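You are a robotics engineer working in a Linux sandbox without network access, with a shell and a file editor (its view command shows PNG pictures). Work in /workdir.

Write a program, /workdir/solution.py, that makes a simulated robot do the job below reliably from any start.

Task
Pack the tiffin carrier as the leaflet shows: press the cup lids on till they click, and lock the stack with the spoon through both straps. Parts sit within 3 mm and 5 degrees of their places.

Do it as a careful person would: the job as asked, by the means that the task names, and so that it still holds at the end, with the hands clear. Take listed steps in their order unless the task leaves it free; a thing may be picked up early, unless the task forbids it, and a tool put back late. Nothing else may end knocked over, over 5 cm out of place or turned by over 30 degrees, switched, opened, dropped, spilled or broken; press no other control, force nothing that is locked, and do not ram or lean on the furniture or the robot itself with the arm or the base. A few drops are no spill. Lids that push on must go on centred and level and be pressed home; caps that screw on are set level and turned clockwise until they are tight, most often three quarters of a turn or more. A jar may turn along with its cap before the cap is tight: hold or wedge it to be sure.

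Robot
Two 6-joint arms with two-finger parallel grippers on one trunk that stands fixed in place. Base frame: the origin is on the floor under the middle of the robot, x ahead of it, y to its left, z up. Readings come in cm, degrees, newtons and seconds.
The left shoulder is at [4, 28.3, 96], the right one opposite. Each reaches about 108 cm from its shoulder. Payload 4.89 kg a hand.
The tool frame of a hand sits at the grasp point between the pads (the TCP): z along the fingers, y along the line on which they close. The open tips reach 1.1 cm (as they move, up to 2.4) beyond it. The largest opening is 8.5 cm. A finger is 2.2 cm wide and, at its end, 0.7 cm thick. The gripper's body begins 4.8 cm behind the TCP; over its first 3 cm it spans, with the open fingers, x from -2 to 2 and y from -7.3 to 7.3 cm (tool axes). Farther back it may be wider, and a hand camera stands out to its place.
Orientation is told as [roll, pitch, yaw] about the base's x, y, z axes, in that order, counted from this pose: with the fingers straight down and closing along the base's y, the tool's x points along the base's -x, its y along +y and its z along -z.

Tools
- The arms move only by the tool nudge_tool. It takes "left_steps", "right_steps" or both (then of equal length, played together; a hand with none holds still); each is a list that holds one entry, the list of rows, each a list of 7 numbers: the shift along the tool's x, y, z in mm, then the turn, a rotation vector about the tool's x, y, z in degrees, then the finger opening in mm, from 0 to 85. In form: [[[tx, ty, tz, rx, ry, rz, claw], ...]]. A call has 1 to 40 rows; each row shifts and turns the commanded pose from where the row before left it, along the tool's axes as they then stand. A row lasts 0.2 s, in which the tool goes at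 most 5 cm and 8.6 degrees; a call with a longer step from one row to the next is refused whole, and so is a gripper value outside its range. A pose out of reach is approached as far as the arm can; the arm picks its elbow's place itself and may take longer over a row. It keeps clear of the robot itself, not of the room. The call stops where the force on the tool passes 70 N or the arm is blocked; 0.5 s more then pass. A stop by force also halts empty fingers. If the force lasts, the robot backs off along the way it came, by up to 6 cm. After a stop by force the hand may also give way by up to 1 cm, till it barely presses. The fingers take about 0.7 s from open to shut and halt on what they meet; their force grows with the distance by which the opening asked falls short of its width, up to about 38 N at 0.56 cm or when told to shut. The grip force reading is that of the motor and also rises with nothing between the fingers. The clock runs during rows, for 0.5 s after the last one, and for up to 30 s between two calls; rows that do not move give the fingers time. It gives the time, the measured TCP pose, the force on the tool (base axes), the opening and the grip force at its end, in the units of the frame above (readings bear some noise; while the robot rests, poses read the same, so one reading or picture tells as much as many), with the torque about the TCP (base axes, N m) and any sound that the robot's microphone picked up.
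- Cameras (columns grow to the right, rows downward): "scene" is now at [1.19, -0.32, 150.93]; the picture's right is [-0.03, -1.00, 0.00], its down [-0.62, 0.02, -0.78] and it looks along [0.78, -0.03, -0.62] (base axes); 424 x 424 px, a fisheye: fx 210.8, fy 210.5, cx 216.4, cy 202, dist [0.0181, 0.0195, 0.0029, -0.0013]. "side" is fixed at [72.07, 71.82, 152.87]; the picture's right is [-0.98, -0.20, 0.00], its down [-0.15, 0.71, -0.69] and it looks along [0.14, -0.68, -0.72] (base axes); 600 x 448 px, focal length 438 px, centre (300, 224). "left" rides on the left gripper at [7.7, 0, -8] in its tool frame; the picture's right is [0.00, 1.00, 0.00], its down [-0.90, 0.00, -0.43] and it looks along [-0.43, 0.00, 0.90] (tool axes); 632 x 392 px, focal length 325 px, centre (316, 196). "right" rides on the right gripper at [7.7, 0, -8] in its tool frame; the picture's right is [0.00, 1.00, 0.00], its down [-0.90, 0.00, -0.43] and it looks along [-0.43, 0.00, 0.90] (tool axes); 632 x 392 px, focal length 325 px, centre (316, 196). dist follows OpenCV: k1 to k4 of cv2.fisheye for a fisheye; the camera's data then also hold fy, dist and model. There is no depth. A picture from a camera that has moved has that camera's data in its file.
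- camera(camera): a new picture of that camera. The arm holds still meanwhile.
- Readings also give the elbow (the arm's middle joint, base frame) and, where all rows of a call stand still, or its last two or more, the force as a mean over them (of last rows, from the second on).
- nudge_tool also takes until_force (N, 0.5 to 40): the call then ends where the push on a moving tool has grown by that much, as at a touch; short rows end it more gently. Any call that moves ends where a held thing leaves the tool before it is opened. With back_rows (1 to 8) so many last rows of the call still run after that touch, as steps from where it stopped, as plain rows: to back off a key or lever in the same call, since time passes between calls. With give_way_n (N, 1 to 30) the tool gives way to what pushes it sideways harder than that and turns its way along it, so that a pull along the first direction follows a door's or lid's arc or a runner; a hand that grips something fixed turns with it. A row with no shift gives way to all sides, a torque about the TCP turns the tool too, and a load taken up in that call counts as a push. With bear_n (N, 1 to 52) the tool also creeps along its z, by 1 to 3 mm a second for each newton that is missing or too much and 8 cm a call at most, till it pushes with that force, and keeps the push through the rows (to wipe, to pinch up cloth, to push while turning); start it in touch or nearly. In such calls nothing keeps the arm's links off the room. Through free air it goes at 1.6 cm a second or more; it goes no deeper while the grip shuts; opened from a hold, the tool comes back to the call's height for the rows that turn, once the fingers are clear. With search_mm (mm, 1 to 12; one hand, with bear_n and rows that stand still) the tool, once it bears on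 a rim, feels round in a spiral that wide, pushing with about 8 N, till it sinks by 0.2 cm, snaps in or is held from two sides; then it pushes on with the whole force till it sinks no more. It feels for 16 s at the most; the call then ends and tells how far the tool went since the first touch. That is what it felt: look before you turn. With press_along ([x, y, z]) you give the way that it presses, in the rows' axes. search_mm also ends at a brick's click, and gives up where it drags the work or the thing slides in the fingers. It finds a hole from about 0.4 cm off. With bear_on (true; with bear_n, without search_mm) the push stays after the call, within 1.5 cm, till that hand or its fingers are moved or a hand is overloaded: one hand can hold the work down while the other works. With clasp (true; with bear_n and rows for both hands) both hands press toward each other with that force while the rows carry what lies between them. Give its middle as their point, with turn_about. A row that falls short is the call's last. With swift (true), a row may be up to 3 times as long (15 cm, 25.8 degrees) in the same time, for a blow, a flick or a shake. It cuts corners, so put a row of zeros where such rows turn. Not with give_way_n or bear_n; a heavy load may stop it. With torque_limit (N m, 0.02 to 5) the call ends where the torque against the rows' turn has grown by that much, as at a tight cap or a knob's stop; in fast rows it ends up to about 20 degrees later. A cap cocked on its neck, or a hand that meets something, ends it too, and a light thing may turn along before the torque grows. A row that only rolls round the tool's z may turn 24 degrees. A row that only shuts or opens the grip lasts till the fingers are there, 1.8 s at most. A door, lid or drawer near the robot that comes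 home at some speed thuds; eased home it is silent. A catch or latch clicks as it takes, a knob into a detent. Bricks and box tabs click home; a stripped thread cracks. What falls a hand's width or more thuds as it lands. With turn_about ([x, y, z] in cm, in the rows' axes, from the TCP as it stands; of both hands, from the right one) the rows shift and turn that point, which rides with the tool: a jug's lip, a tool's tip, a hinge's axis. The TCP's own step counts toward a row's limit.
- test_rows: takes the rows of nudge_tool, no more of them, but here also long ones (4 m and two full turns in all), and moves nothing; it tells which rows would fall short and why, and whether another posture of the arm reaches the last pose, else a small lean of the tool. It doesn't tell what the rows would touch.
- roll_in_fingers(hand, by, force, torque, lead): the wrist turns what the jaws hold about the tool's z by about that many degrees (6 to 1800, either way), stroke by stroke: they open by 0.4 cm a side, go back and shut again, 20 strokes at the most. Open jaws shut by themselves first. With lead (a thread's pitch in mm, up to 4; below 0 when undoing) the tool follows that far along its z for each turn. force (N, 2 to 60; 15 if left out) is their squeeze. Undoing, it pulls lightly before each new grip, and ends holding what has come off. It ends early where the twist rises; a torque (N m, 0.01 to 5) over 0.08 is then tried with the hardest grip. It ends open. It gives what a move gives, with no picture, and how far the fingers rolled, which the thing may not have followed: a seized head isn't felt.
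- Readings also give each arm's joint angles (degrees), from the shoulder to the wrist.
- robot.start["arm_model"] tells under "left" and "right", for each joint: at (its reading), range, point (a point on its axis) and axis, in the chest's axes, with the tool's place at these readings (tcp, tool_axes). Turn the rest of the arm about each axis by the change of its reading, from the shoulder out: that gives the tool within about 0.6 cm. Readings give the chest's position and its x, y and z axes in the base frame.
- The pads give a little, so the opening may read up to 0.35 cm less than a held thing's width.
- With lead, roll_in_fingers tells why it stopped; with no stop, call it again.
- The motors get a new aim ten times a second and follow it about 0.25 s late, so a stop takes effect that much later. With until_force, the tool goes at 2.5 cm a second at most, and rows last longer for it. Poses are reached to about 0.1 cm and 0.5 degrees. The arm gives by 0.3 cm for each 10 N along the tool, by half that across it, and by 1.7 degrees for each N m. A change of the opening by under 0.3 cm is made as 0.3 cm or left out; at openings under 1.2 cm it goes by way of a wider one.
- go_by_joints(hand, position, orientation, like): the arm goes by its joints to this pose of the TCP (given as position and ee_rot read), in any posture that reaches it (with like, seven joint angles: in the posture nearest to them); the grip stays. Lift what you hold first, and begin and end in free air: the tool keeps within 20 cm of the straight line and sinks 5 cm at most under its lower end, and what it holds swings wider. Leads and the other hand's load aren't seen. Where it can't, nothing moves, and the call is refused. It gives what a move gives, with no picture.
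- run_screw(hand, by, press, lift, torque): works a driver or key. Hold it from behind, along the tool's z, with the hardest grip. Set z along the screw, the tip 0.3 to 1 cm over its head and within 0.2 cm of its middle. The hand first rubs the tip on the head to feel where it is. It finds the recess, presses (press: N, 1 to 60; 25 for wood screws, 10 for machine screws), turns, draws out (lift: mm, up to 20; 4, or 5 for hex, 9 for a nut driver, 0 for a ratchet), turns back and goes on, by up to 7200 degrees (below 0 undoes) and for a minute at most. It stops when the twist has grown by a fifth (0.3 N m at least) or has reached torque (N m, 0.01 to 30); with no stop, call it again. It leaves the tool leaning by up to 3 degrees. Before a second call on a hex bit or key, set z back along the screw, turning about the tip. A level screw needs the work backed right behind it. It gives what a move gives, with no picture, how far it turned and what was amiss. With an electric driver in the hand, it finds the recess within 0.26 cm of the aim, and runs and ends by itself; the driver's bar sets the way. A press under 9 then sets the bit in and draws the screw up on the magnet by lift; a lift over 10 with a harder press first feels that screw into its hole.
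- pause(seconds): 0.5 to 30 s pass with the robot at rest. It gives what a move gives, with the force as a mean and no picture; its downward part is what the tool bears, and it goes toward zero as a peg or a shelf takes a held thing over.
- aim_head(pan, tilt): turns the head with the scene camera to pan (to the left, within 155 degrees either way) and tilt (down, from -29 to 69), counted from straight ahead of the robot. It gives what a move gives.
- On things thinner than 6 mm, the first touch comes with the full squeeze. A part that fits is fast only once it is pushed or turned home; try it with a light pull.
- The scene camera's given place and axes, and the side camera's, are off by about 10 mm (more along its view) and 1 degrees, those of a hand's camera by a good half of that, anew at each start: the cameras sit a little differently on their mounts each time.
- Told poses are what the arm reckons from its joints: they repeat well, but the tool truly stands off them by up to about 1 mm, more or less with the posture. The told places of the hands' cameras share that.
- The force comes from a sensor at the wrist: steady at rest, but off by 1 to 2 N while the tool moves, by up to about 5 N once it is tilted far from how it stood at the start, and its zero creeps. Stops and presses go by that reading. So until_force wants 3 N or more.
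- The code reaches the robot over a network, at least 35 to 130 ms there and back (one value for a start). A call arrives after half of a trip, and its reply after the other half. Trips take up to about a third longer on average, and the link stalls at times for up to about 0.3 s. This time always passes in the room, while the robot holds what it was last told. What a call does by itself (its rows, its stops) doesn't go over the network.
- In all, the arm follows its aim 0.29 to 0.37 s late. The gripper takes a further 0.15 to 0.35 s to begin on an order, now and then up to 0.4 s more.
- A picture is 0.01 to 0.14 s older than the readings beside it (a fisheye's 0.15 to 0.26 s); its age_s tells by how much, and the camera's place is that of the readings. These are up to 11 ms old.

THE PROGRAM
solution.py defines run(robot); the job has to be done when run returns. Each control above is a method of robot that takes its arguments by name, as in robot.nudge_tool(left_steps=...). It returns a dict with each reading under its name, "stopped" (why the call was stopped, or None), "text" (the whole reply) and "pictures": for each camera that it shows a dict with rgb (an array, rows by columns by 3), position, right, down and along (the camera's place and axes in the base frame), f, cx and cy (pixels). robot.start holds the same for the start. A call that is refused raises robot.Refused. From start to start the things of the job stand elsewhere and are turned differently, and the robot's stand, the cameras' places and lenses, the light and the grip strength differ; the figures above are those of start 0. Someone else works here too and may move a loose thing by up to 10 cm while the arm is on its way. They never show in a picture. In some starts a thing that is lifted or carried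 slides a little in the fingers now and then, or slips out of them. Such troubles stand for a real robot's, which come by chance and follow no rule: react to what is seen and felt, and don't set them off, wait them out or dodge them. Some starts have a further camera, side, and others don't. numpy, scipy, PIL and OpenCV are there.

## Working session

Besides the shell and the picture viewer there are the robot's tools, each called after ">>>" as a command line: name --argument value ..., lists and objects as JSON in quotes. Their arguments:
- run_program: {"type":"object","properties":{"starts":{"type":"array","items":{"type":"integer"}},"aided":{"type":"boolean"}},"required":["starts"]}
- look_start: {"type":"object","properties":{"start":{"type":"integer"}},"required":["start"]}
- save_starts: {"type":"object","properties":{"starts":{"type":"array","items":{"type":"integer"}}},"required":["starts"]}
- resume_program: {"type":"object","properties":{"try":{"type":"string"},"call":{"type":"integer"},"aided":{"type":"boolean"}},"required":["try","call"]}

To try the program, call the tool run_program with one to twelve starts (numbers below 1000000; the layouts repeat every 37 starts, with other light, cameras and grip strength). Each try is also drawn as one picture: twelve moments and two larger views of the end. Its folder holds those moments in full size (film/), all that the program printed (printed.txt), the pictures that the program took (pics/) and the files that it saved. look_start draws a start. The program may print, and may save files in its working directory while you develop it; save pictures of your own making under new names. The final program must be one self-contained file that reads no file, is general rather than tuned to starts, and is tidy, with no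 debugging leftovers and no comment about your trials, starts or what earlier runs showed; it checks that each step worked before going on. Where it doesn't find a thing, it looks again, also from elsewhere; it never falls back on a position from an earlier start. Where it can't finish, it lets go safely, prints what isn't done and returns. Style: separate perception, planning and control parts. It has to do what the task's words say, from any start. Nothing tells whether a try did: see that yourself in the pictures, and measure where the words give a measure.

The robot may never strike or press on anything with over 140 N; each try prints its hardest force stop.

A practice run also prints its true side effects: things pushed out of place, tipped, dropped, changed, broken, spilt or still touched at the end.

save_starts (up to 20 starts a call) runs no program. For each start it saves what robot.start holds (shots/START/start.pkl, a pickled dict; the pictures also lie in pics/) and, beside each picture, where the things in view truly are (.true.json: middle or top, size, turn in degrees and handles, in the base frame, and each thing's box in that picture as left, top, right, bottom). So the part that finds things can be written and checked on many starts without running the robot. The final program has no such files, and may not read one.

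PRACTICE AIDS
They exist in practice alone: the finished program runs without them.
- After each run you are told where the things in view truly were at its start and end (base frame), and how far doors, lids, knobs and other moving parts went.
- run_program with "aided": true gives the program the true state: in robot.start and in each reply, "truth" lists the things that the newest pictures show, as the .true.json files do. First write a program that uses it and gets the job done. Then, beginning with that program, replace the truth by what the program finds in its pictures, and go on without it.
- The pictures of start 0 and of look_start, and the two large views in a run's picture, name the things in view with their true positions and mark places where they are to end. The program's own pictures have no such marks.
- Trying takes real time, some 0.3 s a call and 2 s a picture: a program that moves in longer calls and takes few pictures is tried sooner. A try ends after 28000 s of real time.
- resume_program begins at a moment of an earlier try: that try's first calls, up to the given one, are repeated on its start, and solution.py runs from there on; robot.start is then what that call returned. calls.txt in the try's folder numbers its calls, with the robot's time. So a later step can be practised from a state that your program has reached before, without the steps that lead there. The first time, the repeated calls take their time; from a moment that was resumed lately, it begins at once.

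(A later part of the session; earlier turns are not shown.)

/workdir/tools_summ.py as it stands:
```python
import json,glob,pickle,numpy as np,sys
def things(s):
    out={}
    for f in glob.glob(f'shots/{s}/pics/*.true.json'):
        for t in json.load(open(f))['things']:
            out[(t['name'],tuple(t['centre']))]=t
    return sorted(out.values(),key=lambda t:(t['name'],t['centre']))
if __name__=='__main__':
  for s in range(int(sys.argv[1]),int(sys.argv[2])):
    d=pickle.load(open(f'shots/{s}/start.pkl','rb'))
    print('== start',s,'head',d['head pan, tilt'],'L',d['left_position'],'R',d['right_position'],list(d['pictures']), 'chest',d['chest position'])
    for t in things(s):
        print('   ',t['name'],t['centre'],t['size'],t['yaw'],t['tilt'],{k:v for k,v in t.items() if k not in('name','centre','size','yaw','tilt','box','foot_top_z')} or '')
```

View /workdir/pics/scenes.png

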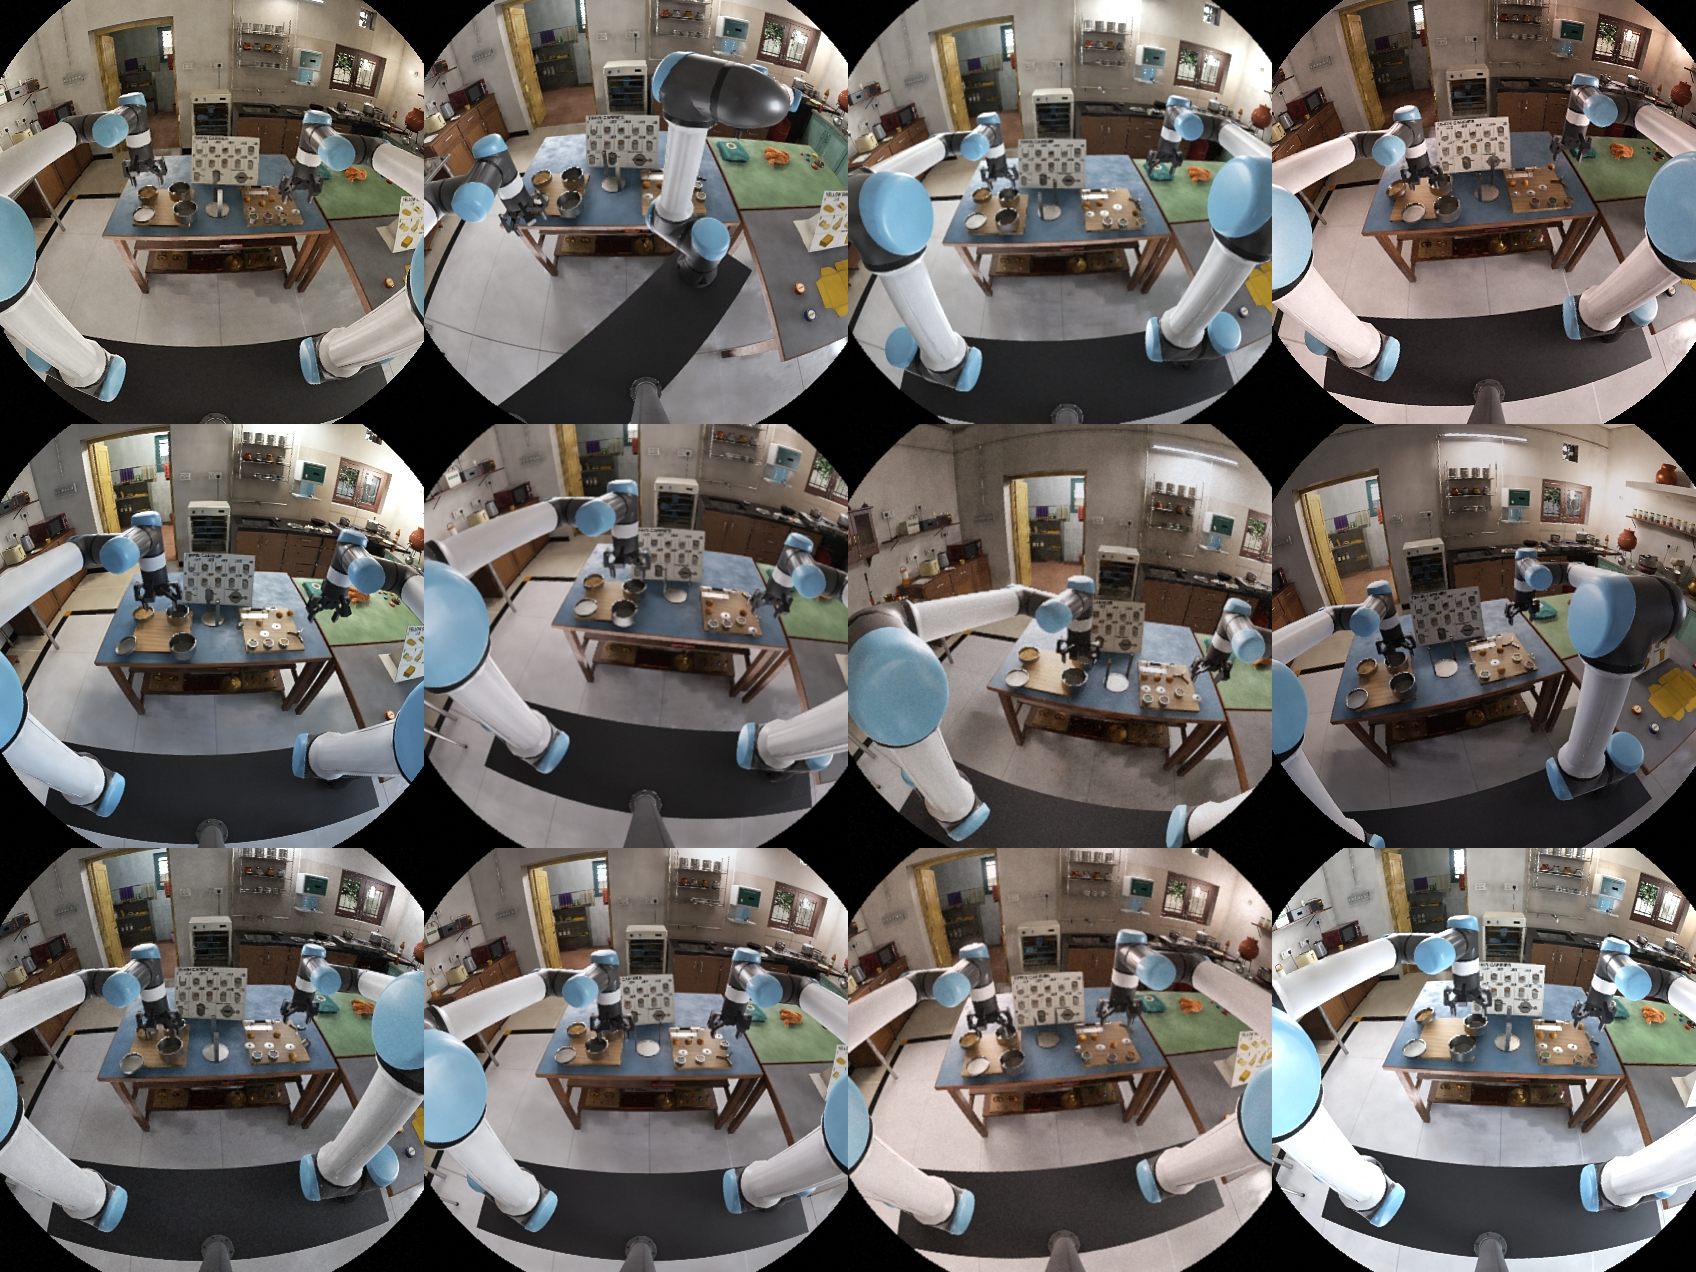

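View /workdir/pics/sides.png

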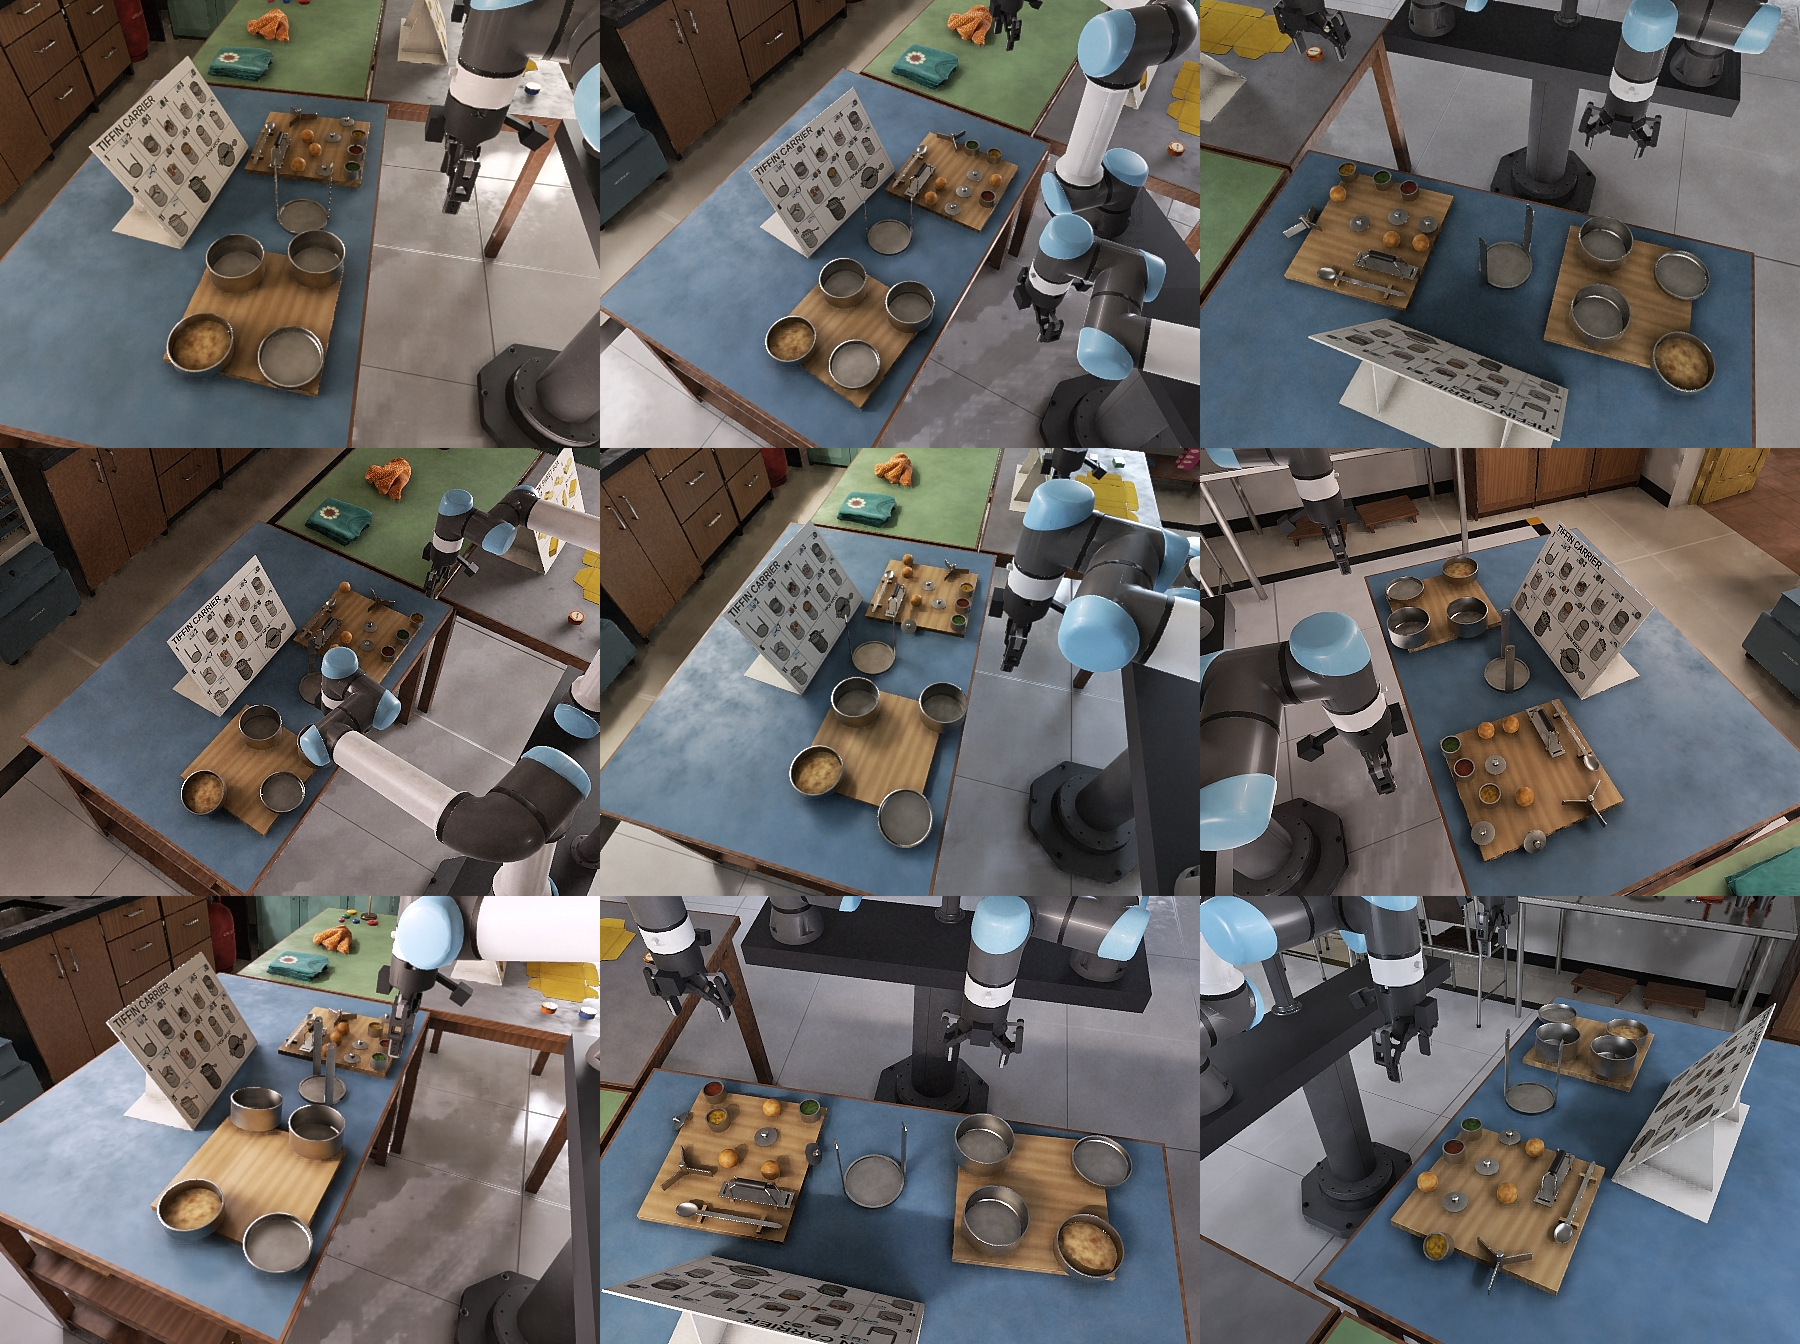

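>>> save_starts --starts '[20,21,22,23,24,25,26,27,28,29,30,31,32,33,34,35,36]'

```text
shots/20: start.pkl, pics/000_scene.true.json, pics/000_right.true.json, pics/000_left.true.json, pics/000_side.true.json
shots/21: start.pkl, pics/000_scene.true.json, pics/000_right.true.json, pics/000_left.true.json, pics/000_side.true.json
shots/22: start.pkl, pics/000_scene.true.json, pics/000_right.true.json, pics/000_left.true.json, pics/000_side.true.json
shots/23: start.pkl, pics/000_scene.true.json, pics/000_right.true.json, pics/000_left.true.json, pics/000_side.true.json
shots/24: start.pkl, pics/000_scene.true.json, pics/000_right.true.json, pics/000_left.true.json, pics/000_side.true.json
shots/25: start.pkl, pics/000_scene.true.json, pics/000_right.true.json, pics/000_left.true.json, pics/000_side.true.json
shots/26: start.pkl, pics/000_scene.true.json, pics/000_right.true.json, pics/000_left.true.json, pics/000_side.true.json
shots/27: start.pkl, pics/000_scene.true.json, pics/000_right.true.json, pics/000_left.true.json, pics/000_side.true.json
shots/28: start.pkl, pics/000_scene.true.json, pics/000_right.true.json, pics/000_left.true.json, pics/000_side.true.json
shots/29: start.pkl, pics/000_scene.true.json, pics/000_right.true.json, pics/000_left.true.json, pics/000_side.true.json
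shots/30: start.pkl, pics/000_scene.true.json, pics/000_right.true.json, pics/000_left.true.json, pics/000_side.true.json
shots/31: start.pkl, pics/000_scene.true.json, pics/000_right.true.json, pics/000_left.true.json, pics/000_side.true.json
shots/32: start.pkl, pics/000_scene.true.json, pics/000_right.true.json, pics/000_left.true.json, pics/000_side.true.json
shots/33: start.pkl, pics/000_scene.true.json, pics/000_right.true.json, pics/000_left.true.json, pics/000_side.true.json
shots/34: start.pkl, pics/000_scene.true.json, pics/000_right.true.json, pics/000_left.true.json, pics/000_side.true.json
shots/35: start.pkl, pics/000_scene.true.json, pics/000_right.true.json, pics/000_left.true.json, pics/000_side.true.json
shots/36: start.pkl, pics/000_scene.true.json, pics/000_right.true.json, pics/000_left.true.json, pics/000_side.true.json
```

```bash
cd /workdir; python3 - <<'EOF'
from tools_summ import things
import pickle
for s in range(37):
    d=pickle.load(open(f'shots/{s}/start.pkl','rb'))
    T=things(s)
    fr=[t for t in T if t['name']=='tiffin frame']
    sp=[t for t in T if t['name']=='locking spoon']
    print(s,'head',d['head pan, tilt'],'L',d['left_position'],'R',d['right_position'],'side' in d['pictures'],len(T),'frame',[(t['centre'],t['yaw']) for t in fr],'spoon',[(t['centre'],t['yaw']) for t in sp])
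    print('      tilted:',[(t['name'],t['centre'],t['tilt']) for t in T if t['tilt']], ' low:',[(t['name'],t['centre']) for t in T if t['foot_top_z'][0]<75.3 and not t['tilt'] and t['name']!='tiffin frame'])
EOF
```

```text
0 head [-1.9, 38.4] L [59.79, 20.69, 110.91] R [53.48, -29.73, 107.27] True 16 frame [([86.4, -4.1, 83.2], 8.0)] spoon [([103.3, -30.0, 76.7], -90.0)]
      tilted: []  low: []
1 head [-45.7, 47.1] L [46.79, -7.75, 101.93] R [20.66, -92.11, 108.8] True 16 frame [([65.8, -54.6, 83.2], 169.0)] spoon [([53.1, -78.5, 76.7], -135.0)]
      tilted: []  low: []
2 head [-3.3, 40.9] L [68.02, 21.97, 104.02] R [64.59, -41.25, 110.85] True 16 frame [([83.4, 4.6, 83.2], -35.0)] spoon [([98.3, -25.0, 76.7], -90.0)]
      tilted: [('tiffin divider', [87.5, -46.4, 76.5], 21)]  low: []
3 head [-6.3, 46.1] L [57.61, 16.13, 100.54] R [56.8, -35.25, 109.28] True 16 frame [([77.9, -7.8, 83.2], -35.0)] spoon [([93.2, -30.5, 76.7], -90.0)]
      tilted: [('flatbread tin', [83.8, 40.9, 77.3], 17)]  low: []
4 head [-3.0, 42.9] L [54.16, 14.64, 110.08] R [47.98, -38.24, 109.35] True 16 frame [([88.1, -3.3, 83.2], -159.0)] spoon [([93.3, -29.9, 76.7], -90.0)]
      tilted: [('relish cup lid', [80.9, -17.1, 76.0], 38), ('tiffin cover', [67.0, 39.9, 76.4], 15)]  low: []
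5 head [7.7, 49.2] L [54.29, 14.06, 108.86] R [51.38, -34.83, 101.06] True 16 frame [([86.7, -4.2, 83.2], -108.0)] spoon [([93.2, -29.4, 76.7], -90.0)]
      tilted: []  low: []
6 head [13.3, 33.4] L [55.1, 10.27, 103.81] R [53.64, -35.38, 104.1] True 16 frame [([75.9, -6.5, 83.2], -54.0)] spoon [([92.3, -29.6, 76.7], -89.0)]
      tilted: [('deep tiffin tin', [85.6, 11.8, 78.3], 14)]  low: []
7 head [-17.9, 34.6] L [64.39, 12.32, 100.05] R [66.56, -38.09, 104.34] True 16 frame [([79.2, -4.4, 83.2], -62.0)] spoon [([93.3, -29.9, 76.7], -90.0)]
      tilted: [('relish cup lid', [75.9, -17.6, 76.3], 53)]  low: []
8 head [-2.6, 45.0] L [53.82, 15.7, 103.55] R [61.78, -33.69, 101.02] True 16 frame [([72.3, -2.3, 83.2], 4.0)] spoon [([93.3, -29.9, 76.7], -90.0)]
      tilted: [('relish cup', [74.6, -49.8, 76.5], 36)]  low: []
9 head [0.9, 43.0] L [55.11, 10.19, 105.34] R [52.71, -28.6, 108.11] True 16 frame [([82.3, -2.5, 83.2], -75.0)] spoon [([97.2, -26.6, 76.7], -89.0)]
      tilted: []  low: []
10 head [-6.5, 44.2] L [53.69, 16.2, 107.36] R [50.33, -24.58, 110.36] True 16 frame [([84.9, -2.6, 83.2], 122.0)] spoon [([93.3, -30.0, 76.7], -90.0)]
      tilted: [('relish cup lid', [74.3, -17.2, 76.0], 38), ('tiffin divider', [88.2, -50.8, 76.6], 24)]  low: []
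11 head [3.3, 46.8] L [55.12, 10.14, 108.54] R [54.11, -29.99, 106.21] True 16 frame [([77.2, -4.2, 83.2], 178.0)] spoon [([93.3, -30.0, 76.7], -90.0)]
      tilted: [('flatbread tin', [93.8, 42.5, 77.2], 15), ('tiffin divider', [78.4, -48.2, 77.6], 17)]  low: []
12 head [-5.8, 28.4] L [61.61, 12.7, 101.11] R [62.28, -34.1, 106.6] True 16 frame [([84.8, -9.9, 83.2], -60.0)] spoon [([97.0, -32.8, 76.7], -91.0)]
      tilted: [('flatbread tin', [99.4, 37.6, 77.3], 17), ('tiffin divider', [93.4, -51.8, 77.4], 23)]  low: []
13 head [17.9, 43.9] L [62.07, 20.76, 103.66] R [57.7, -32.98, 105.94] True 16 frame [([85.0, -2.4, 83.2], 116.0)] spoon [([92.5, -31.7, 76.7], -91.0)]
      tilted: [('deep tiffin tin', [64.6, 15.2, 78.4], 16)]  low: []
14 head [-5.9, 53.3] L [55.85, 4.94, 106.56] R [48.7, -38.52, 102.9] True 16 frame [([85.1, -17.1, 83.2], 125.0)] spoon [([97.9, -41.6, 76.7], -92.0)]
      tilted: []  low: []
15 head [4.1, 53.7] L [63.46, 19.42, 107.95] R [58.21, -42.91, 110.72] True 16 frame [([86.9, -4.7, 83.2], -158.0)] spoon [([92.9, -26.5, 76.7], -89.0)]
      tilted: []  low: []
16 head [14.1, 52.2] L [54.3, 13.9, 107.21] R [65.93, -43.97, 101.37] True 16 frame [([75.8, -5.0, 83.2], -38.0)] spoon [([92.9, -30.1, 76.7], -90.0)]
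      tilted: [('flatbread tin', [91.4, 39.7, 77.2], 16), ('tiffin cover', [67.3, 40.2, 76.4], 15)]  low: []
17 head [-13.5, 22.8] L [63.53, 19.23, 103.53] R [56.92, -40.16, 101.98] True 16 frame [([76.6, -5.9, 83.2], -67.0)] spoon [([93.1, -31.3, 76.7], -90.0)]
      tilted: []  low: []
18 head [5.2, 41.1] L [55.89, 3.85, 102.94] R [45.61, -46.14, 102.43] True 16 frame [([76.4, -14.5, 83.2], 103.0)] spoon [([93.3, -39.9, 76.7], -90.0)]
      tilted: [('relish cup lid', [74.0, -27.6, 76.2], 51), ('tiffin cover', [68.8, 32.5, 76.4], 15)]  low: []
19 head [6.6, 53.0] L [53.53, 16.59, 104.48] R [55.43, -35.4, 102.58] True 16 frame [([86.7, -1.3, 83.2], -178.0)] spoon [([92.1, -33.6, 76.7], -96.0)]
      tilted: []  low: []
20 head [16.9, 45.8] L [62.33, 11.96, 106.64] R [60.15, -38.98, 106.65] True 16 frame [([79.7, -10.6, 83.2], -12.0)] spoon [([93.3, -34.9, 76.7], -90.0)]
      tilted: []  low: []
21 head [6.9, 46.0] L [54.23, 14.22, 109.07] R [65.33, -35.95, 105.3] True 16 frame [([79.7, -9.8, 83.2], -127.0)] spoon [([93.3, -34.9, 76.7], -90.0)]
      tilted: [('tiffin divider', [76.7, -55.3, 76.5], 20)]  low: []
22 head [0.4, 41.3] L [55.31, 8.94, 110.85] R [48.96, -38.16, 110.74] True 16 frame [([92.9, -6.7, 83.2], 105.0)] spoon [([98.3, -34.9, 76.7], -90.0)]
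      tilted: [('fried dumpling', [76.6, -16.2, 75.9], 141), ('relish cup', [70.0, -21.9, 76.4], 32), ('tiffin cover', [73.4, 34.4, 76.4], 15), ('tiffin divider', [82.9, -56.3, 76.5], 22)]  low: []
23 head [16.0, 52.1] L [55.74, 5.89, 107.81] R [56.45, -41.78, 110.45] True 16 frame [([84.7, -4.6, 83.2], -174.0)] spoon [([93.2, -36.4, 76.7], -91.0)]
      tilted: [('relish cup lid', [73.2, -23.4, 76.0], 38)]  low: []
24 head [-12.9, 55.1] L [55.8, 5.75, 106.71] R [60.55, -38.86, 101.63] True 16 frame [([83.0, -9.9, 83.2], -141.0)] spoon [([103.3, -34.9, 76.7], -90.0)]
      tilted: []  low: []
25 head [-10.0, 43.9] L [54.96, 11.26, 108.47] R [56.87, -36.14, 103.17] True 16 frame [([87.6, -8.9, 83.2], 28.0)] spoon [([98.3, -34.9, 76.7], -90.0)]
      tilted: []  low: []
26 head [14.6, 19.9] L [65.37, 28.43, 104.37] R [67.64, -38.86, 100.38] True 16 frame [([85.3, 2.0, 83.2], 97.0)] spoon [([97.1, -26.6, 76.7], -93.0)]
      tilted: [('flatbread tin', [95.3, 47.4, 77.3], 16), ('fried dumpling', [89.0, -7.9, 75.9], 104)]  low: []
27 head [1.2, 42.4] L [53.68, 16.17, 108.03] R [55.13, -31.42, 106.1] True 16 frame [([80.0, -2.9, 83.2], -8.0)] spoon [([97.4, -26.2, 76.7], -90.0)]
      tilted: [('tiffin cover', [71.0, 46.5, 76.5], 16)]  low: []
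28 head [-4.3, 41.0] L [55.81, 5.35, 108.1] R [45.92, -37.53, 100.53] True 16 frame [([78.2, -16.4, 83.2], -171.0)] spoon [([97.0, -41.5, 76.7], -89.0)]
      tilted: [('relish cup', [73.8, -29.3, 76.5], 39)]  low: []
29 head [-2.3, 57.6] L [54.91, 11.2, 106.35] R [51.86, -34.08, 103.34] True 16 frame [([78.6, -1.2, 83.2], -67.0)] spoon [([98.3, -25.0, 76.7], -90.0)]
      tilted: [('flatbread tin', [95.0, 47.4, 77.2], 16)]  low: []
30 head [-16.2, 62.0] L [66.03, 19.56, 103.29] R [61.86, -33.06, 104.39] True 16 frame [([89.5, 3.0, 83.2], 92.0)] spoon [([97.2, -23.3, 76.7], -88.0)]
      tilted: []  low: []
31 head [5.4, 39.9] L [62.17, 19.4, 105.98] R [63.85, -27.47, 103.85] True 16 frame [([84.5, 2.1, 83.2], 143.0)] spoon [([98.3, -23.2, 76.7], -90.0)]
      tilted: []  low: []
32 head [-11.0, 46.0] L [54.68, 12.4, 100.5] R [54.15, -31.02, 104.7] True 16 frame [([77.2, -6.6, 83.2], -99.0)] spoon [([92.6, -36.8, 76.7], -93.0)]
      tilted: []  low: []
33 head [1.0, 40.6] L [53.44, 16.94, 100.67] R [58.96, -39.79, 107.73] True 16 frame [([81.9, 3.4, 83.2], 103.0)] spoon [([98.3, -25.0, 76.7], -90.0)]
      tilted: [('fried dumpling', [80.4, -49.4, 75.9], 141)]  low: []
34 head [-10.2, 56.4] L [66.05, 22.76, 103.5] R [58.96, -37.95, 109.56] True 16 frame [([78.6, -5.1, 83.2], -1.0)] spoon [([92.7, -27.7, 76.7], -88.0)]
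      tilted: []  low: []
35 head [2.2, 41.7] L [55.32, 8.91, 104.0] R [52.99, -54.01, 101.14] True 16 frame [([86.7, -12.8, 83.2], 163.0)] spoon [([91.9, -37.7, 76.7], -90.0)]
      tilted: [('flatbread tin', [87.3, 33.5, 77.3], 16), ('tiffin cover', [67.7, 32.9, 76.4], 15)]  low: []
36 head [-13.8, 48.7] L [55.94, 3.18, 106.61] R [53.77, -45.67, 101.41] True 16 frame [([92.3, -15.6, 83.2], -15.0)] spoon [([98.3, -39.9, 76.7], -90.0)]
      tilted: [('deep tiffin tin', [69.6, 0.5, 78.4], 16), ('deep tiffin tin', [94.7, 0.0, 78.3], 15), ('tiffin divider', [90.2, -59.2, 77.2], 21)]  low: [('fried dumpling', [83.6, -17.6, 75.8])]
```

```bash
mkdir -p /workdir/dev; cd /workdir; cat > dev/lib0.py <<'EOF'
import numpy as np, cv2, pickle
from scipy.spatial.transform import Rotation as Rot
R0=np.diag([-1.,1.,-1.])
def rot_of(rpy): return Rot.from_euler('xyz',rpy,degrees=True).as_matrix()@R0
def rpy_of(R): return Rot.from_matrix(R@R0).as_euler('xyz',degrees=True)
class Bot:
    def __init__(s,robot):
        s.r=robot; s.last=robot.start; s.claw={'left':85.,'right':85.}
    def pose(s,h): return np.array(s.last[h+'_position'],float),rot_of(s.last[h+'_ee_rot'])
    def rows(s,p0,R0_,p1,R1,claw,step=4.5,turn=8.):
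        rv=Rot.from_matrix(R0_.T@R1).as_rotvec(degrees=True)
        n=max(1,int(np.ceil(max(np.linalg.norm(p1-p0)/step,np.linalg.norm(rv)/turn))))
        out=[];R=R0_
        for i in range(n):
            d=R.T@(p1-p0)/n*10
            out.append([*map(float,d),*map(float,rv/n),float(claw)])
            R=R@Rot.from_rotvec(rv/n,degrees=True).as_matrix()
        return out
    def go(s,h,p,rpy,claw=None,step=4.5,**kw):
        if claw is not None: s.claw[h]=claw
        p0,Ra=s.pose(h)
        R=rot_of(rpy) if np.shape(rpy)==(3,) else rpy
        rows=s.rows(p0,Ra,np.array(p,float),R,s.claw[h],step)
        for i in range(0,len(rows),40):
            s.last=s.r.nudge_tool(**{h+'_steps':[rows[i:i+40]]},**kw)
            if s.last['stopped']: break
        print('go',h,np.round(p,2),np.round(rpy_of(R),1),'->',s.last[h+'_position'],s.last[h+'_ee_rot'],s.last[h+'_wrist_force'],s.last[h+'_gripper_width'],s.last['stopped'],s.last['time_s'])
        return s.last
    def pic(s,c):
        r=s.r.camera(camera=c)
        return r['pictures'][c]
EOF
cat dev/lib0.py > solution.py; cat >> solution.py <<'EOF'
def run(robot):
    b=Bot(robot)
    print([a for a in dir(robot) if not a.startswith('__')])
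    print(robot.start.get('truth'))
    r=b.go('right',[80,-20,112],[0,-20,0])
    print(r['text']); print(r.keys(), r['pictures'].keys())
    r=robot.camera(camera='right'); print(r['text'], r.keys())
    b.go('right',[92,-8,106],[0,-30,0]); b.pic('right')
    b.go('right',[98,-12,104],[0,-30,0]); b.pic('right')
    b.go('right',[98,2,104],[0,-30,0]); b.pic('right')
    b.go('right',[102,-12,98],[0,-30,0]); b.pic('right')
    b.go('right',[102,2,98],[0,-30,0]); b.pic('right')
    b.go('right',[85,-30,105],[0,0,0]); b.pic('right')
    b.go('right',[85,-30,92],[0,0,0]); b.pic('right')
    b.go('right',[95,-30,88],[0,0,0]); b.pic('right')
    b.go('right',[76,-30,86],[0,0,0]); b.pic('right')
    b.go('right',[90,-45,88],[0,0,0]); b.pic('right')
    b.go('right',[70,-40,105],[0,0,0])
    b.go('left',[85,22,100],[0,0,0]); b.pic('left')
    b.go('left',[82,-4,102],[0,0,0]); b.pic('left')
    b.go('left',[72,-4,92],[0,-30,0]); b.pic('left')
EOF
```

```text
(no output)
```

>>> run_program --starts '[0]' --aided true

```text
start 0: the program ran to its end; ended at 31 s after 29 calls; force stops 0; side effects: none; picture: runs/004_start0/film.png
truly, at the start (base frame, cm): tiffin frame middle [86.4, -4.1, 83.2], turned 8.0 degrees; deep tiffin tin middle [80.3, 12.1, 78.6], turned -97.0 degrees; tiffin cover middle [81.2, 34.8, 76.6], turned -106.0 degrees; flatbread tin middle [98.2, 36.1, 77.4], turned -106.0 degrees; relish cup middle [76.0, -21.5, 77.1], turned 90.0 degrees; tiffin divider middle [94.4, -46.2, 77.4], turned 101.0 degrees; fried dumpling middle [90.9, -21.0, 77.4], turned 90.0 degrees; relish cup middle [76.0, -29.3, 77.1], turned 90.0 degrees; deep tiffin tin middle [97.1, 16.7, 78.6], turned 88.0 degrees; fried dumpling middle [87.6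, -28.4, 77.4], turned -155.0 degrees; tiffin handle middle [97.5, -26.5, 79.1], turned -90.0 degrees; relish cup middle [76.0, -37.1, 77.1], turned 90.0 degrees; fried dumpling middle [90.9, -34.6, 77.4], turned 170.0 degrees; locking spoon middle [103.3, -30.0, 76.7], turned -90.0 degrees; relish cup lid middle [83.7, -21.5, 76.7], turned 90.0 degrees; relish cup lid middle [80.6, -46.3, 76.7], turned -54.0 degrees
truly, at the end (base frame, cm): tiffin frame middle [86.4, -4.1, 83.2], turned 8.0 degrees; deep tiffin tin middle [80.3, 12.1, 78.6], turned -97.0 degrees; tiffin cover middle [81.2, 34.8, 76.6], turned -106.0 degrees; flatbread tin middle [98.2, 36.1, 77.4], turned -106.0 degrees; relish cup middle [76.0, -21.5, 77.1], turned 90.0 degrees; tiffin divider middle [94.4, -46.2, 77.4], turned 101.0 degrees; fried dumpling middle [90.9, -21.0, 77.4], turned 90.0 degrees; relish cup middle [76.0, -29.3, 77.1], turned 90.0 degrees; deep tiffin tin middle [97.1, 16.7, 78.6], turned 88.0 degrees; fried dumpling middle [87.6, -28.4, 77.4], turned -155.0 degrees; tiffin handle middle [97.5, -26.5, 79.1], turned -90.0 degrees; relish cup middle [76.0, -37.1, 77.1], turned 90.0 degrees; fried dumpling middle [90.9, -34.6, 77.4], turned 170.0 degrees; locking spoon middle [103.3, -30.0, 76.7], turned -90.0 degrees; relish cup lid middle [83.7, -21.5, 76.7], turned 90.0 degrees; relish cup lid middle [80.6, -46.3, 76.7], turned -54.0 degrees
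-0.9, 1.0]
right_torque: [0.18, -0.1, 0.04]
right_gripper_width: 8.52
right_grip_force: 0.0
right_joint angles: [7.4, 27.4, 0.0, 66.1, 113.1, 92.7, 7.1]
right_elbow: [25.3, -38.8, 133.69]
right joints allow a turn about the tool's z of: [160.0, -180.0]
chest position: [-0.01, -0.0, 95.98]
chest axes: [[1.0, 0.0001, 0.0002], [-0.0001, 1.0, -0.0001], [-0.0002, 0.0001, 1.0]]
head pan, tilt: [-1.9, 38.4]
dict_keys(['stopped', 'text', 'time_s', 'left_position', 'left_ee_rot', 'left_wrist_force', 'left_torque', 'left_gripper_width', 'left_grip_force', 'left_joint angles', 'left_elbow', 'right_position', 'right_ee_rot', 'right_wrist_force', 'right_torque', 'right_gripper_width', 'right_grip_force', 'right_joint angles', 'right_elbow', "right joints allow a turn about the tool's z of", 'chest position', 'chest axes', 'head pan, tilt', 'truth', 'pictures']) dict_keys([])
taken dict_keys(['stopped', 'text', 'taken', 'truth', 'pictures'])
go right [ 92  -8 106] [  0. -30.   0.] -> [92.0, -8.02, 106.1] [0.5, -30.3, -0.3] [-1.1, 0.0, 1.9] 8.52 None 4.9
go right [ 98 -12 104] [  0. -30.   0.] -> [98.06, -11.84, 104.03] [-0.2, -30.1, 0.5] [-0.6, -0.2, 0.9] 8.52 None 7.0
go right [ 98   2 104] [  0. -30.   0.] -> [97.83, -5.06, 103.94] [-0.1, -30.1, 0.0] [-0.4, -0.6, 1.5] 8.52 None 8.6
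go right [102 -12  98] [  0. -30.   0.] -> [102.05, -12.01, 98.02] [0.0, -30.0, 0.0] [-0.4, 0.0, 1.8] 8.52 None 10.3
go right [102   2  98] [  0. -30.   0.] -> [101.88, -10.6, 97.99] [0.0, -30.2, 0.0] [-0.5, -0.3, 2.4] 8.52 None 11.3
go right [ 85 -30 105] [0. 0. 0.] -> [85.14, -30.0, 104.82] [0.4, 0.0, 0.1] [-0.4, 0.0, 0.2] 8.52 None 14.3
go right [ 85 -30  92] [0. 0. 0.] -> [84.94, -30.12, 92.04] [-0.1, -0.1, 0.1] [0.2, 0.3, 0.4] 8.52 None 16.7
go right [ 95 -30  88] [0. 0. 0.] -> [94.95, -30.01, 87.93] [-0.1, 0.0, 0.1] [0.7, -0.2, -0.2] 8.52 None 18.3
go right [ 76 -30  86] [0. 0. 0.] -> [76.0, -30.0, 86.03] [-0.1, -0.3, 0.1] [0.2, 0.5, -0.7] 8.52 None 20.2
go right [ 90 -45  88] [0. 0. 0.] -> [89.96, -45.03, 87.95] [0.1, 0.3, -0.3] [0.2, 0.0, 0.4] 8.52 None 22.1
go right [ 70 -40 105] [0. 0. 0.] -> [69.99, -39.98, 105.01] [0.0, 0.1, 0.2] [0.6, 0.4, 0.3] 8.52 None 24.3
go left [ 85  22 100] [0. 0. 0.] -> [84.99, 22.0, 100.01] [0.0, 0.2, 0.0] [0.1, 0.5, 0.7] 8.52 None 26.4
go left [ 82  -4 102] [0. 0. 0.] -> [82.25, -0.6, 101.61] [-0.2, -0.5, 0.1] [-0.5, 0.5, 0.1] 8.52 None 28.6
go left [72 -4 92] [  0. -30.   0.] -> [71.93, -3.97, 92.08] [0.0, -30.1, 0.0] [0.4, 0.3, -0.4] 8.52 None 30.6
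```

```bash
cd /workdir; ls runs/004_start0 runs/004_start0/pics runs/004_start0/film; head -c 5000 runs/004_start0/printed.txt; cat runs/004_start0/calls.txt | head -40
```

```text
runs/004_start0:
calls.txt
film
film.png
pics
printed.txt
solution.py

runs/004_start0/film:
00_0s.png
01_5s.png
02_5s.png
03_10s.png
04_10s.png
05_17s.png
06_17s.png
07_22s.png
08_22s.png
09_29s.png
10_29s.png
11_31s.png

runs/004_start0/pics:
000_left.json
000_left.png
000_right.json
000_right.png
000_scene.json
000_scene.png
000_side.json
000_side.png
002_right.json
002_right.png
004_right.json
004_right.png
007_right.json
007_right.png
009_right.json
009_right.png
012_right.json
012_right.png
014_right.json
014_right.png
016_right.json
016_right.png
019_right.json
019_right.png
021_right.json
021_right.png
023_right.json
023_right.png
026_right.json
026_right.png
029_left.json
029_left.png
032_left.json
032_left.png
034_left.json
034_left.png
['Refused', '_answer', '_n', 'start']
[{'name': 'tiffin frame', 'centre': [86.4, -4.1, 83.2], 'size': [13.1, 12.5, 18.5], 'yaw': 8.0, 'tilt': 0, 'foot_top_z': [74.0, 92.5]}, {'name': 'deep tiffin tin', 'centre': [80.3, 12.1, 78.6], 'size': [12.2, 12.2, 6.0], 'yaw': -97.0, 'tilt': 0, 'foot_top_z': [75.6, 81.6]}, {'name': 'tiffin cover', 'centre': [81.2, 34.8, 76.6], 'size': [12.2, 12.2, 2.0], 'yaw': -106.0, 'tilt': 0, 'foot_top_z': [75.6, 77.6]}, {'name': 'flatbread tin', 'centre': [98.2, 36.1, 77.4], 'size': [12.2, 12.2, 3.6], 'yaw': -106.0, 'tilt': 0, 'foot_top_z': [75.6, 79.2]}, {'name': 'relish cup', 'centre': [76.0, -21.5, 77.1], 'size': [4.7, 4.7, 3.0], 'yaw': 90.0, 'tilt': 0, 'foot_top_z': [75.6, 78.6]}, {'name': 'tiffin divider', 'centre': [94.4, -46.2, 77.4], 'size': [10.0, 8.6, 3.6], 'yaw': 101.0, 'tilt': 0, 'foot_top_z': [75.6, 79.2]}, {'name':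 'fried dumpling', 'centre': [90.9, -21.0, 77.4], 'size': [4.0, 4.0, 3.6], 'yaw': 90.0, 'tilt': 0, 'foot_top_z': [75.6, 79.2]}, {'name': 'relish cup', 'centre': [76.0, -29.3, 77.1], 'size': [4.7, 4.7, 3.0], 'yaw': 90.0, 'tilt': 0, 'foot_top_z': [75.6, 78.6]}, {'name': 'deep tiffin tin', 'centre': [97.1, 16.7, 78.6], 'size': [12.2, 12.2, 6.0], 'yaw': 88.0, 'tilt': 0, 'foot_top_z': [75.6, 81.6]}, {'name': 'fried dumpling', 'centre': [87.6, -28.4, 77.4], 'size': [4.0, 4.0, 3.6], 'yaw': -155.0, 'tilt': 0, 'foot_top_z': [75.6, 79.2]}, {'name': 'tiffin handle', 'centre': [97.5, -26.5, 79.1], 'size': [14.8, 3.4, 5.5], 'yaw': -90.0, 'tilt': 0, 'foot_top_z': [76.4, 81.8]}, {'name': 'relish cup', 'centre': [76.0, -37.1, 77.1], 'size': [4.7, 4.7, 3.0], 'yaw': 90.0, 'tilt': 0, 'foot_top_z': [75.6, 78.6]}, {'name': 'fried dumpling', 'centre': [90.9, -34.6, 77.4], 'size': [4.0, 4.0, 3.6], 'yaw': 170.0, 'tilt': 0, 'foot_top_z': [75.6, 79.2]}, {'name': 'locking spoon', 'centre': [103.3, -30.0, 76.7], 'size': [21.5, 3.2, 0.8], 'yaw': -90.0, 'tilt': 0, 'foot_top_z': [76.3, 77.1]}, {'name': 'relish cup lid', 'centre': [83.7, -21.5, 76.7], 'size': [4.9, 4.9, 2.2], 'yaw': 90.0, 'tilt': 0, 'foot_top_z': [75.6, 77.8]}, {'name': 'relish cup lid', 'centre': [80.6, -46.3, 76.7], 'size': [4.9, 4.9, 2.2], 'yaw': -54.0, 'tilt': 0, 'foot_top_z': [75.6, 77.8]}]
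go right [ 80 -20 112] [  0. -20.   0.] -> [79.96, -19.95, 112.03] [-0.2, -19.8, -0.1] [-0.9, -0.9, 1.0] 8.52 None 2.2
time_s: 2.2
left_position: [59.76, 20.7, 110.94]
left_ee_rot: [0.0, 0.0, 0.1]
left_wrist_force: [0.2, 0.8, 0.3]
left_torque: [-0.1, 0.03, 0.0]
left_gripper_width: 8.52
left_grip_force: 0.1
left_joint angles: [8.2, 9.7, 0.0, 84.3, 94.0, 90.0, 8.3]
left_elbow: [13.01, 40.3, 137.89]
right_position: [79.96, -19.95, 112.03]
right_ee_rot: [-0.2, -19.8, -0.1]
right_wrist_force: [-0.9, -0.9, 1.0]
right_torque: [0.18, -0.1, 0.04]
right_gripper_width: 8.52
right_grip_force: 0.0
right_joint angles: [7.4, 27.4, 0.0, 66.1, 113.1, 92.7, 7.1]
right_elbow: [25.3, -38.8, 133.69]
right joints allow a turn about the tool's z of: [160.0, -180.0]
chest position: [-0.01, -0.0, 95.98]
chest axes: [[1.0, 0.0001, 0.0002], [-0.0001, 1.0, -0.0001], [-0.0002, 0.0001, 1.0]]
head pan, tilt: [-1.9, 38.4]
dict_keys(['stopped', 'text', 'time_s', 'left_position', 'left_ee_rot', 'left_wrist_force', 'left_torque', 'left_gripper_width', 'left_grip_force', 'left_joint angles', 'left_elbow', 'right_position', 'right_ee_rot', 'right_wrist_force', 'right_torque', 'right_gripper_width', 'right_grip_force', 'right_joint angles', 'right_elbow', "right joints allow a turn about the tool's z of", 'chest position', 'chest axes', 'head pan, tilt', 'truth', 'pictures']) dict_keys([])
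taken dict_keys(['stopped', 'text', 'taken', 'truth', 'pictures'])
go right [ 92  -8 106] [  0. -30.   0.] -> [92.0, -8.02, 106.1] [0.5, -30.3, -0.3] [-1.1, 0.0, 1.9] 8.52 None 4.9
go right [ 98 -12 104] [  0. -30.   0.] -> [98.06, -11.84, 104.03] [-0.2, -30.1, 0.5] [-0.6, -0.2, 0.9] 8.52 None 7.0
go right [ 98   2 104] [  0. -30.   0.] -> [97.83, -5.06, 103.94] [-0.1, -30.1, 0.0] [-0.4, -0.6, 1.5] 8.52 None 8.6
go right [102 -12  98] [  0. -30.   0.] -> [102.05, -12.01, 98.02] [0.0, -30.0, 0.0] [-0.4, 0.0, 1.8] 8.52 None 10.3
go right [102   2  98] [  0. -30.   0.] -> [101.88, -10.6, 97.99] [0.0, -30.2, 0.0] [-0.5, -0.3, 2.4] 8.52 None 11.3
go right [ 85 -30 105] [0. 0. 0.] -> [85.14, -30.0, 104.82] [0.4, 0.0, 0.1] [-0.4, 0.0, 0.2] 8.52 None 14.3
go right [ 85 -30  92] [0. 0. 0.] -> [84.94, -30.12, 92.04] [-0.1, -0.1, 0.1] [0.2, 0.3, 0.4] 8.52 None 16.7
go right [ 95 -30  88] [0. 0. 0.] -> [94.95, -30.01, 87.93] [-0.1, 0.0, 0.1] [0.7, -0.2, -0.2] 8.52 None 18.3
go right [ 76 -30  86] [0. 0. 0.] -> [76.0, -30.0, 86.03] [-0.1, -0.3, 0.1] [0.2, 0.5, -0.7] 8.52 None 20.2
go right [ 90 -45  88] [0. 0. 0.] -> [89.96, -45.03, 87.95] [0.1, 0.3, -0.3] [0.2, 0.0, 0.4] 8.52 None 22.1
go right [ 70 -40 105] [0. 0. 0.] -> [69.99, -39.98, 105.01] [0.0, 0.1, 0.2] [0.6, 0.4, 0.3] 8.52 None 24.3
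go left [ 85  22 100] [0. 0. 0.] -> [84.99, 22.0, 100.01] [0.0, 0.2, 0.0] [0.1, 0.5, 0.7] 8.52 None 26.4
1 2.2 s nudge_tool
2 2.3 s camera
3 4.9 s nudge_tool
4 5.0 s camera
5 7.0 s nudge_tool
6 7.1 s camera
7 8.6 s nudge_tool
8 8.8 s camera
9 10.3 s nudge_tool
10 10.4 s camera
11 11.3 s nudge_tool
12 11.5 s camera
13 14.3 s nudge_tool
14 14.5 s camera
15 16.7 s nudge_tool
16 16.8 s camera
17 18.3 s nudge_tool
18 18.4 s camera
19 20.2 s nudge_tool
20 20.3 s camera
21 22.1 s nudge_tool
22 22.2 s camera
23 24.3 s nudge_tool
24 26.4 s nudge_tool
25 26.5 s camera
26 28.6 s nudge_tool
27 28.8 s camera
28 30.6 s nudge_tool
29 30.7 s camera
```

View /workdir/runs/004_start0/film.png

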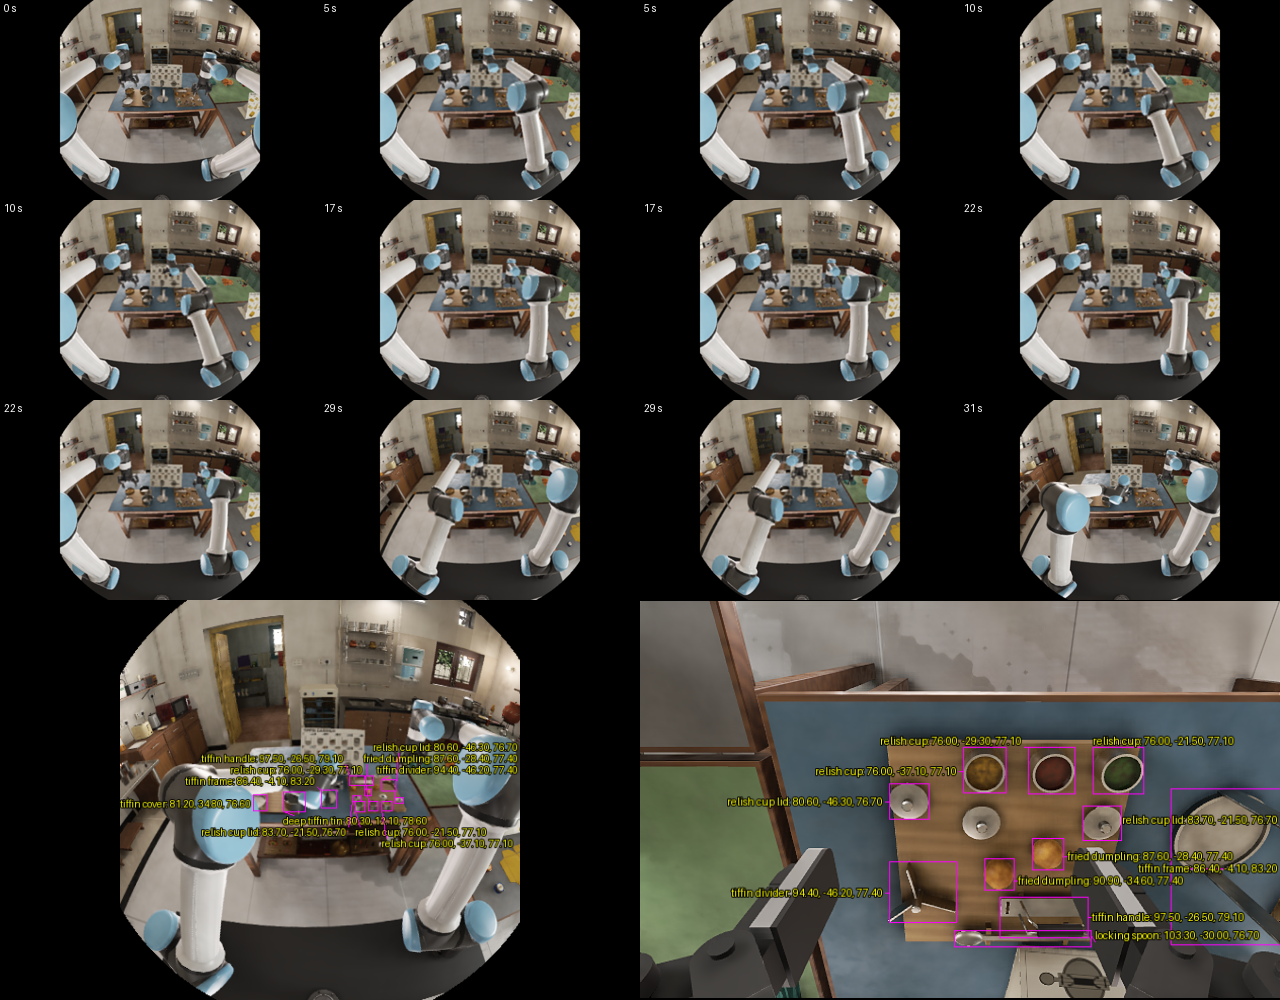

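```bash
cd /workdir; cat > dev/mont.py <<'EOF'
import sys,cv2,numpy as np
# mont.py out scale rot cols files...
out=sys.argv[1]; sc=float(sys.argv[2]); rot=int(sys.argv[3]); cols=int(sys.argv[4])
ims=[]
for f in sys.argv[5:]:
    im=cv2.imread(f)
    if rot: im=im[::-1,::-1]
    im=cv2.resize(im,None,fx=sc,fy=sc,interpolation=cv2.INTER_CUBIC if sc>1 else cv2.INTER_AREA).copy()
    cv2.putText(im,f.split('/')[-1],(4,14),0,0.45,(0,255,255),1)
    ims.append(im)
h=max(i.shape[0] for i in ims); w=max(i.shape[1] for i in ims)
rows=(len(ims)+cols-1)//cols
W=np.zeros((rows*h,cols*w,3),np.uint8)
for k,i in enumerate(ims): W[k//cols*h:k//cols*h+i.shape[0],k%cols*w:k%cols*w+i.shape[1]]=i
cv2.imwrite(out,W)
EOF
P=runs/004_start0/pics; python3 dev/mont.py pics/m1.png 1.5 1 2 $P/002_right.png $P/004_right.png $P/007_right.png $P/009_right.png $P/012_right.png $P/014_right.png;  python3 dev/mont.py pics/m2.png 1.5 1 2 $P/016_right.png $P/019_right.png $P/021_right.png $P/023_right.png $P/026_right.png $P/029_left.png $P/032_left.png $P/034_left.png
```

```text
(no output)
```

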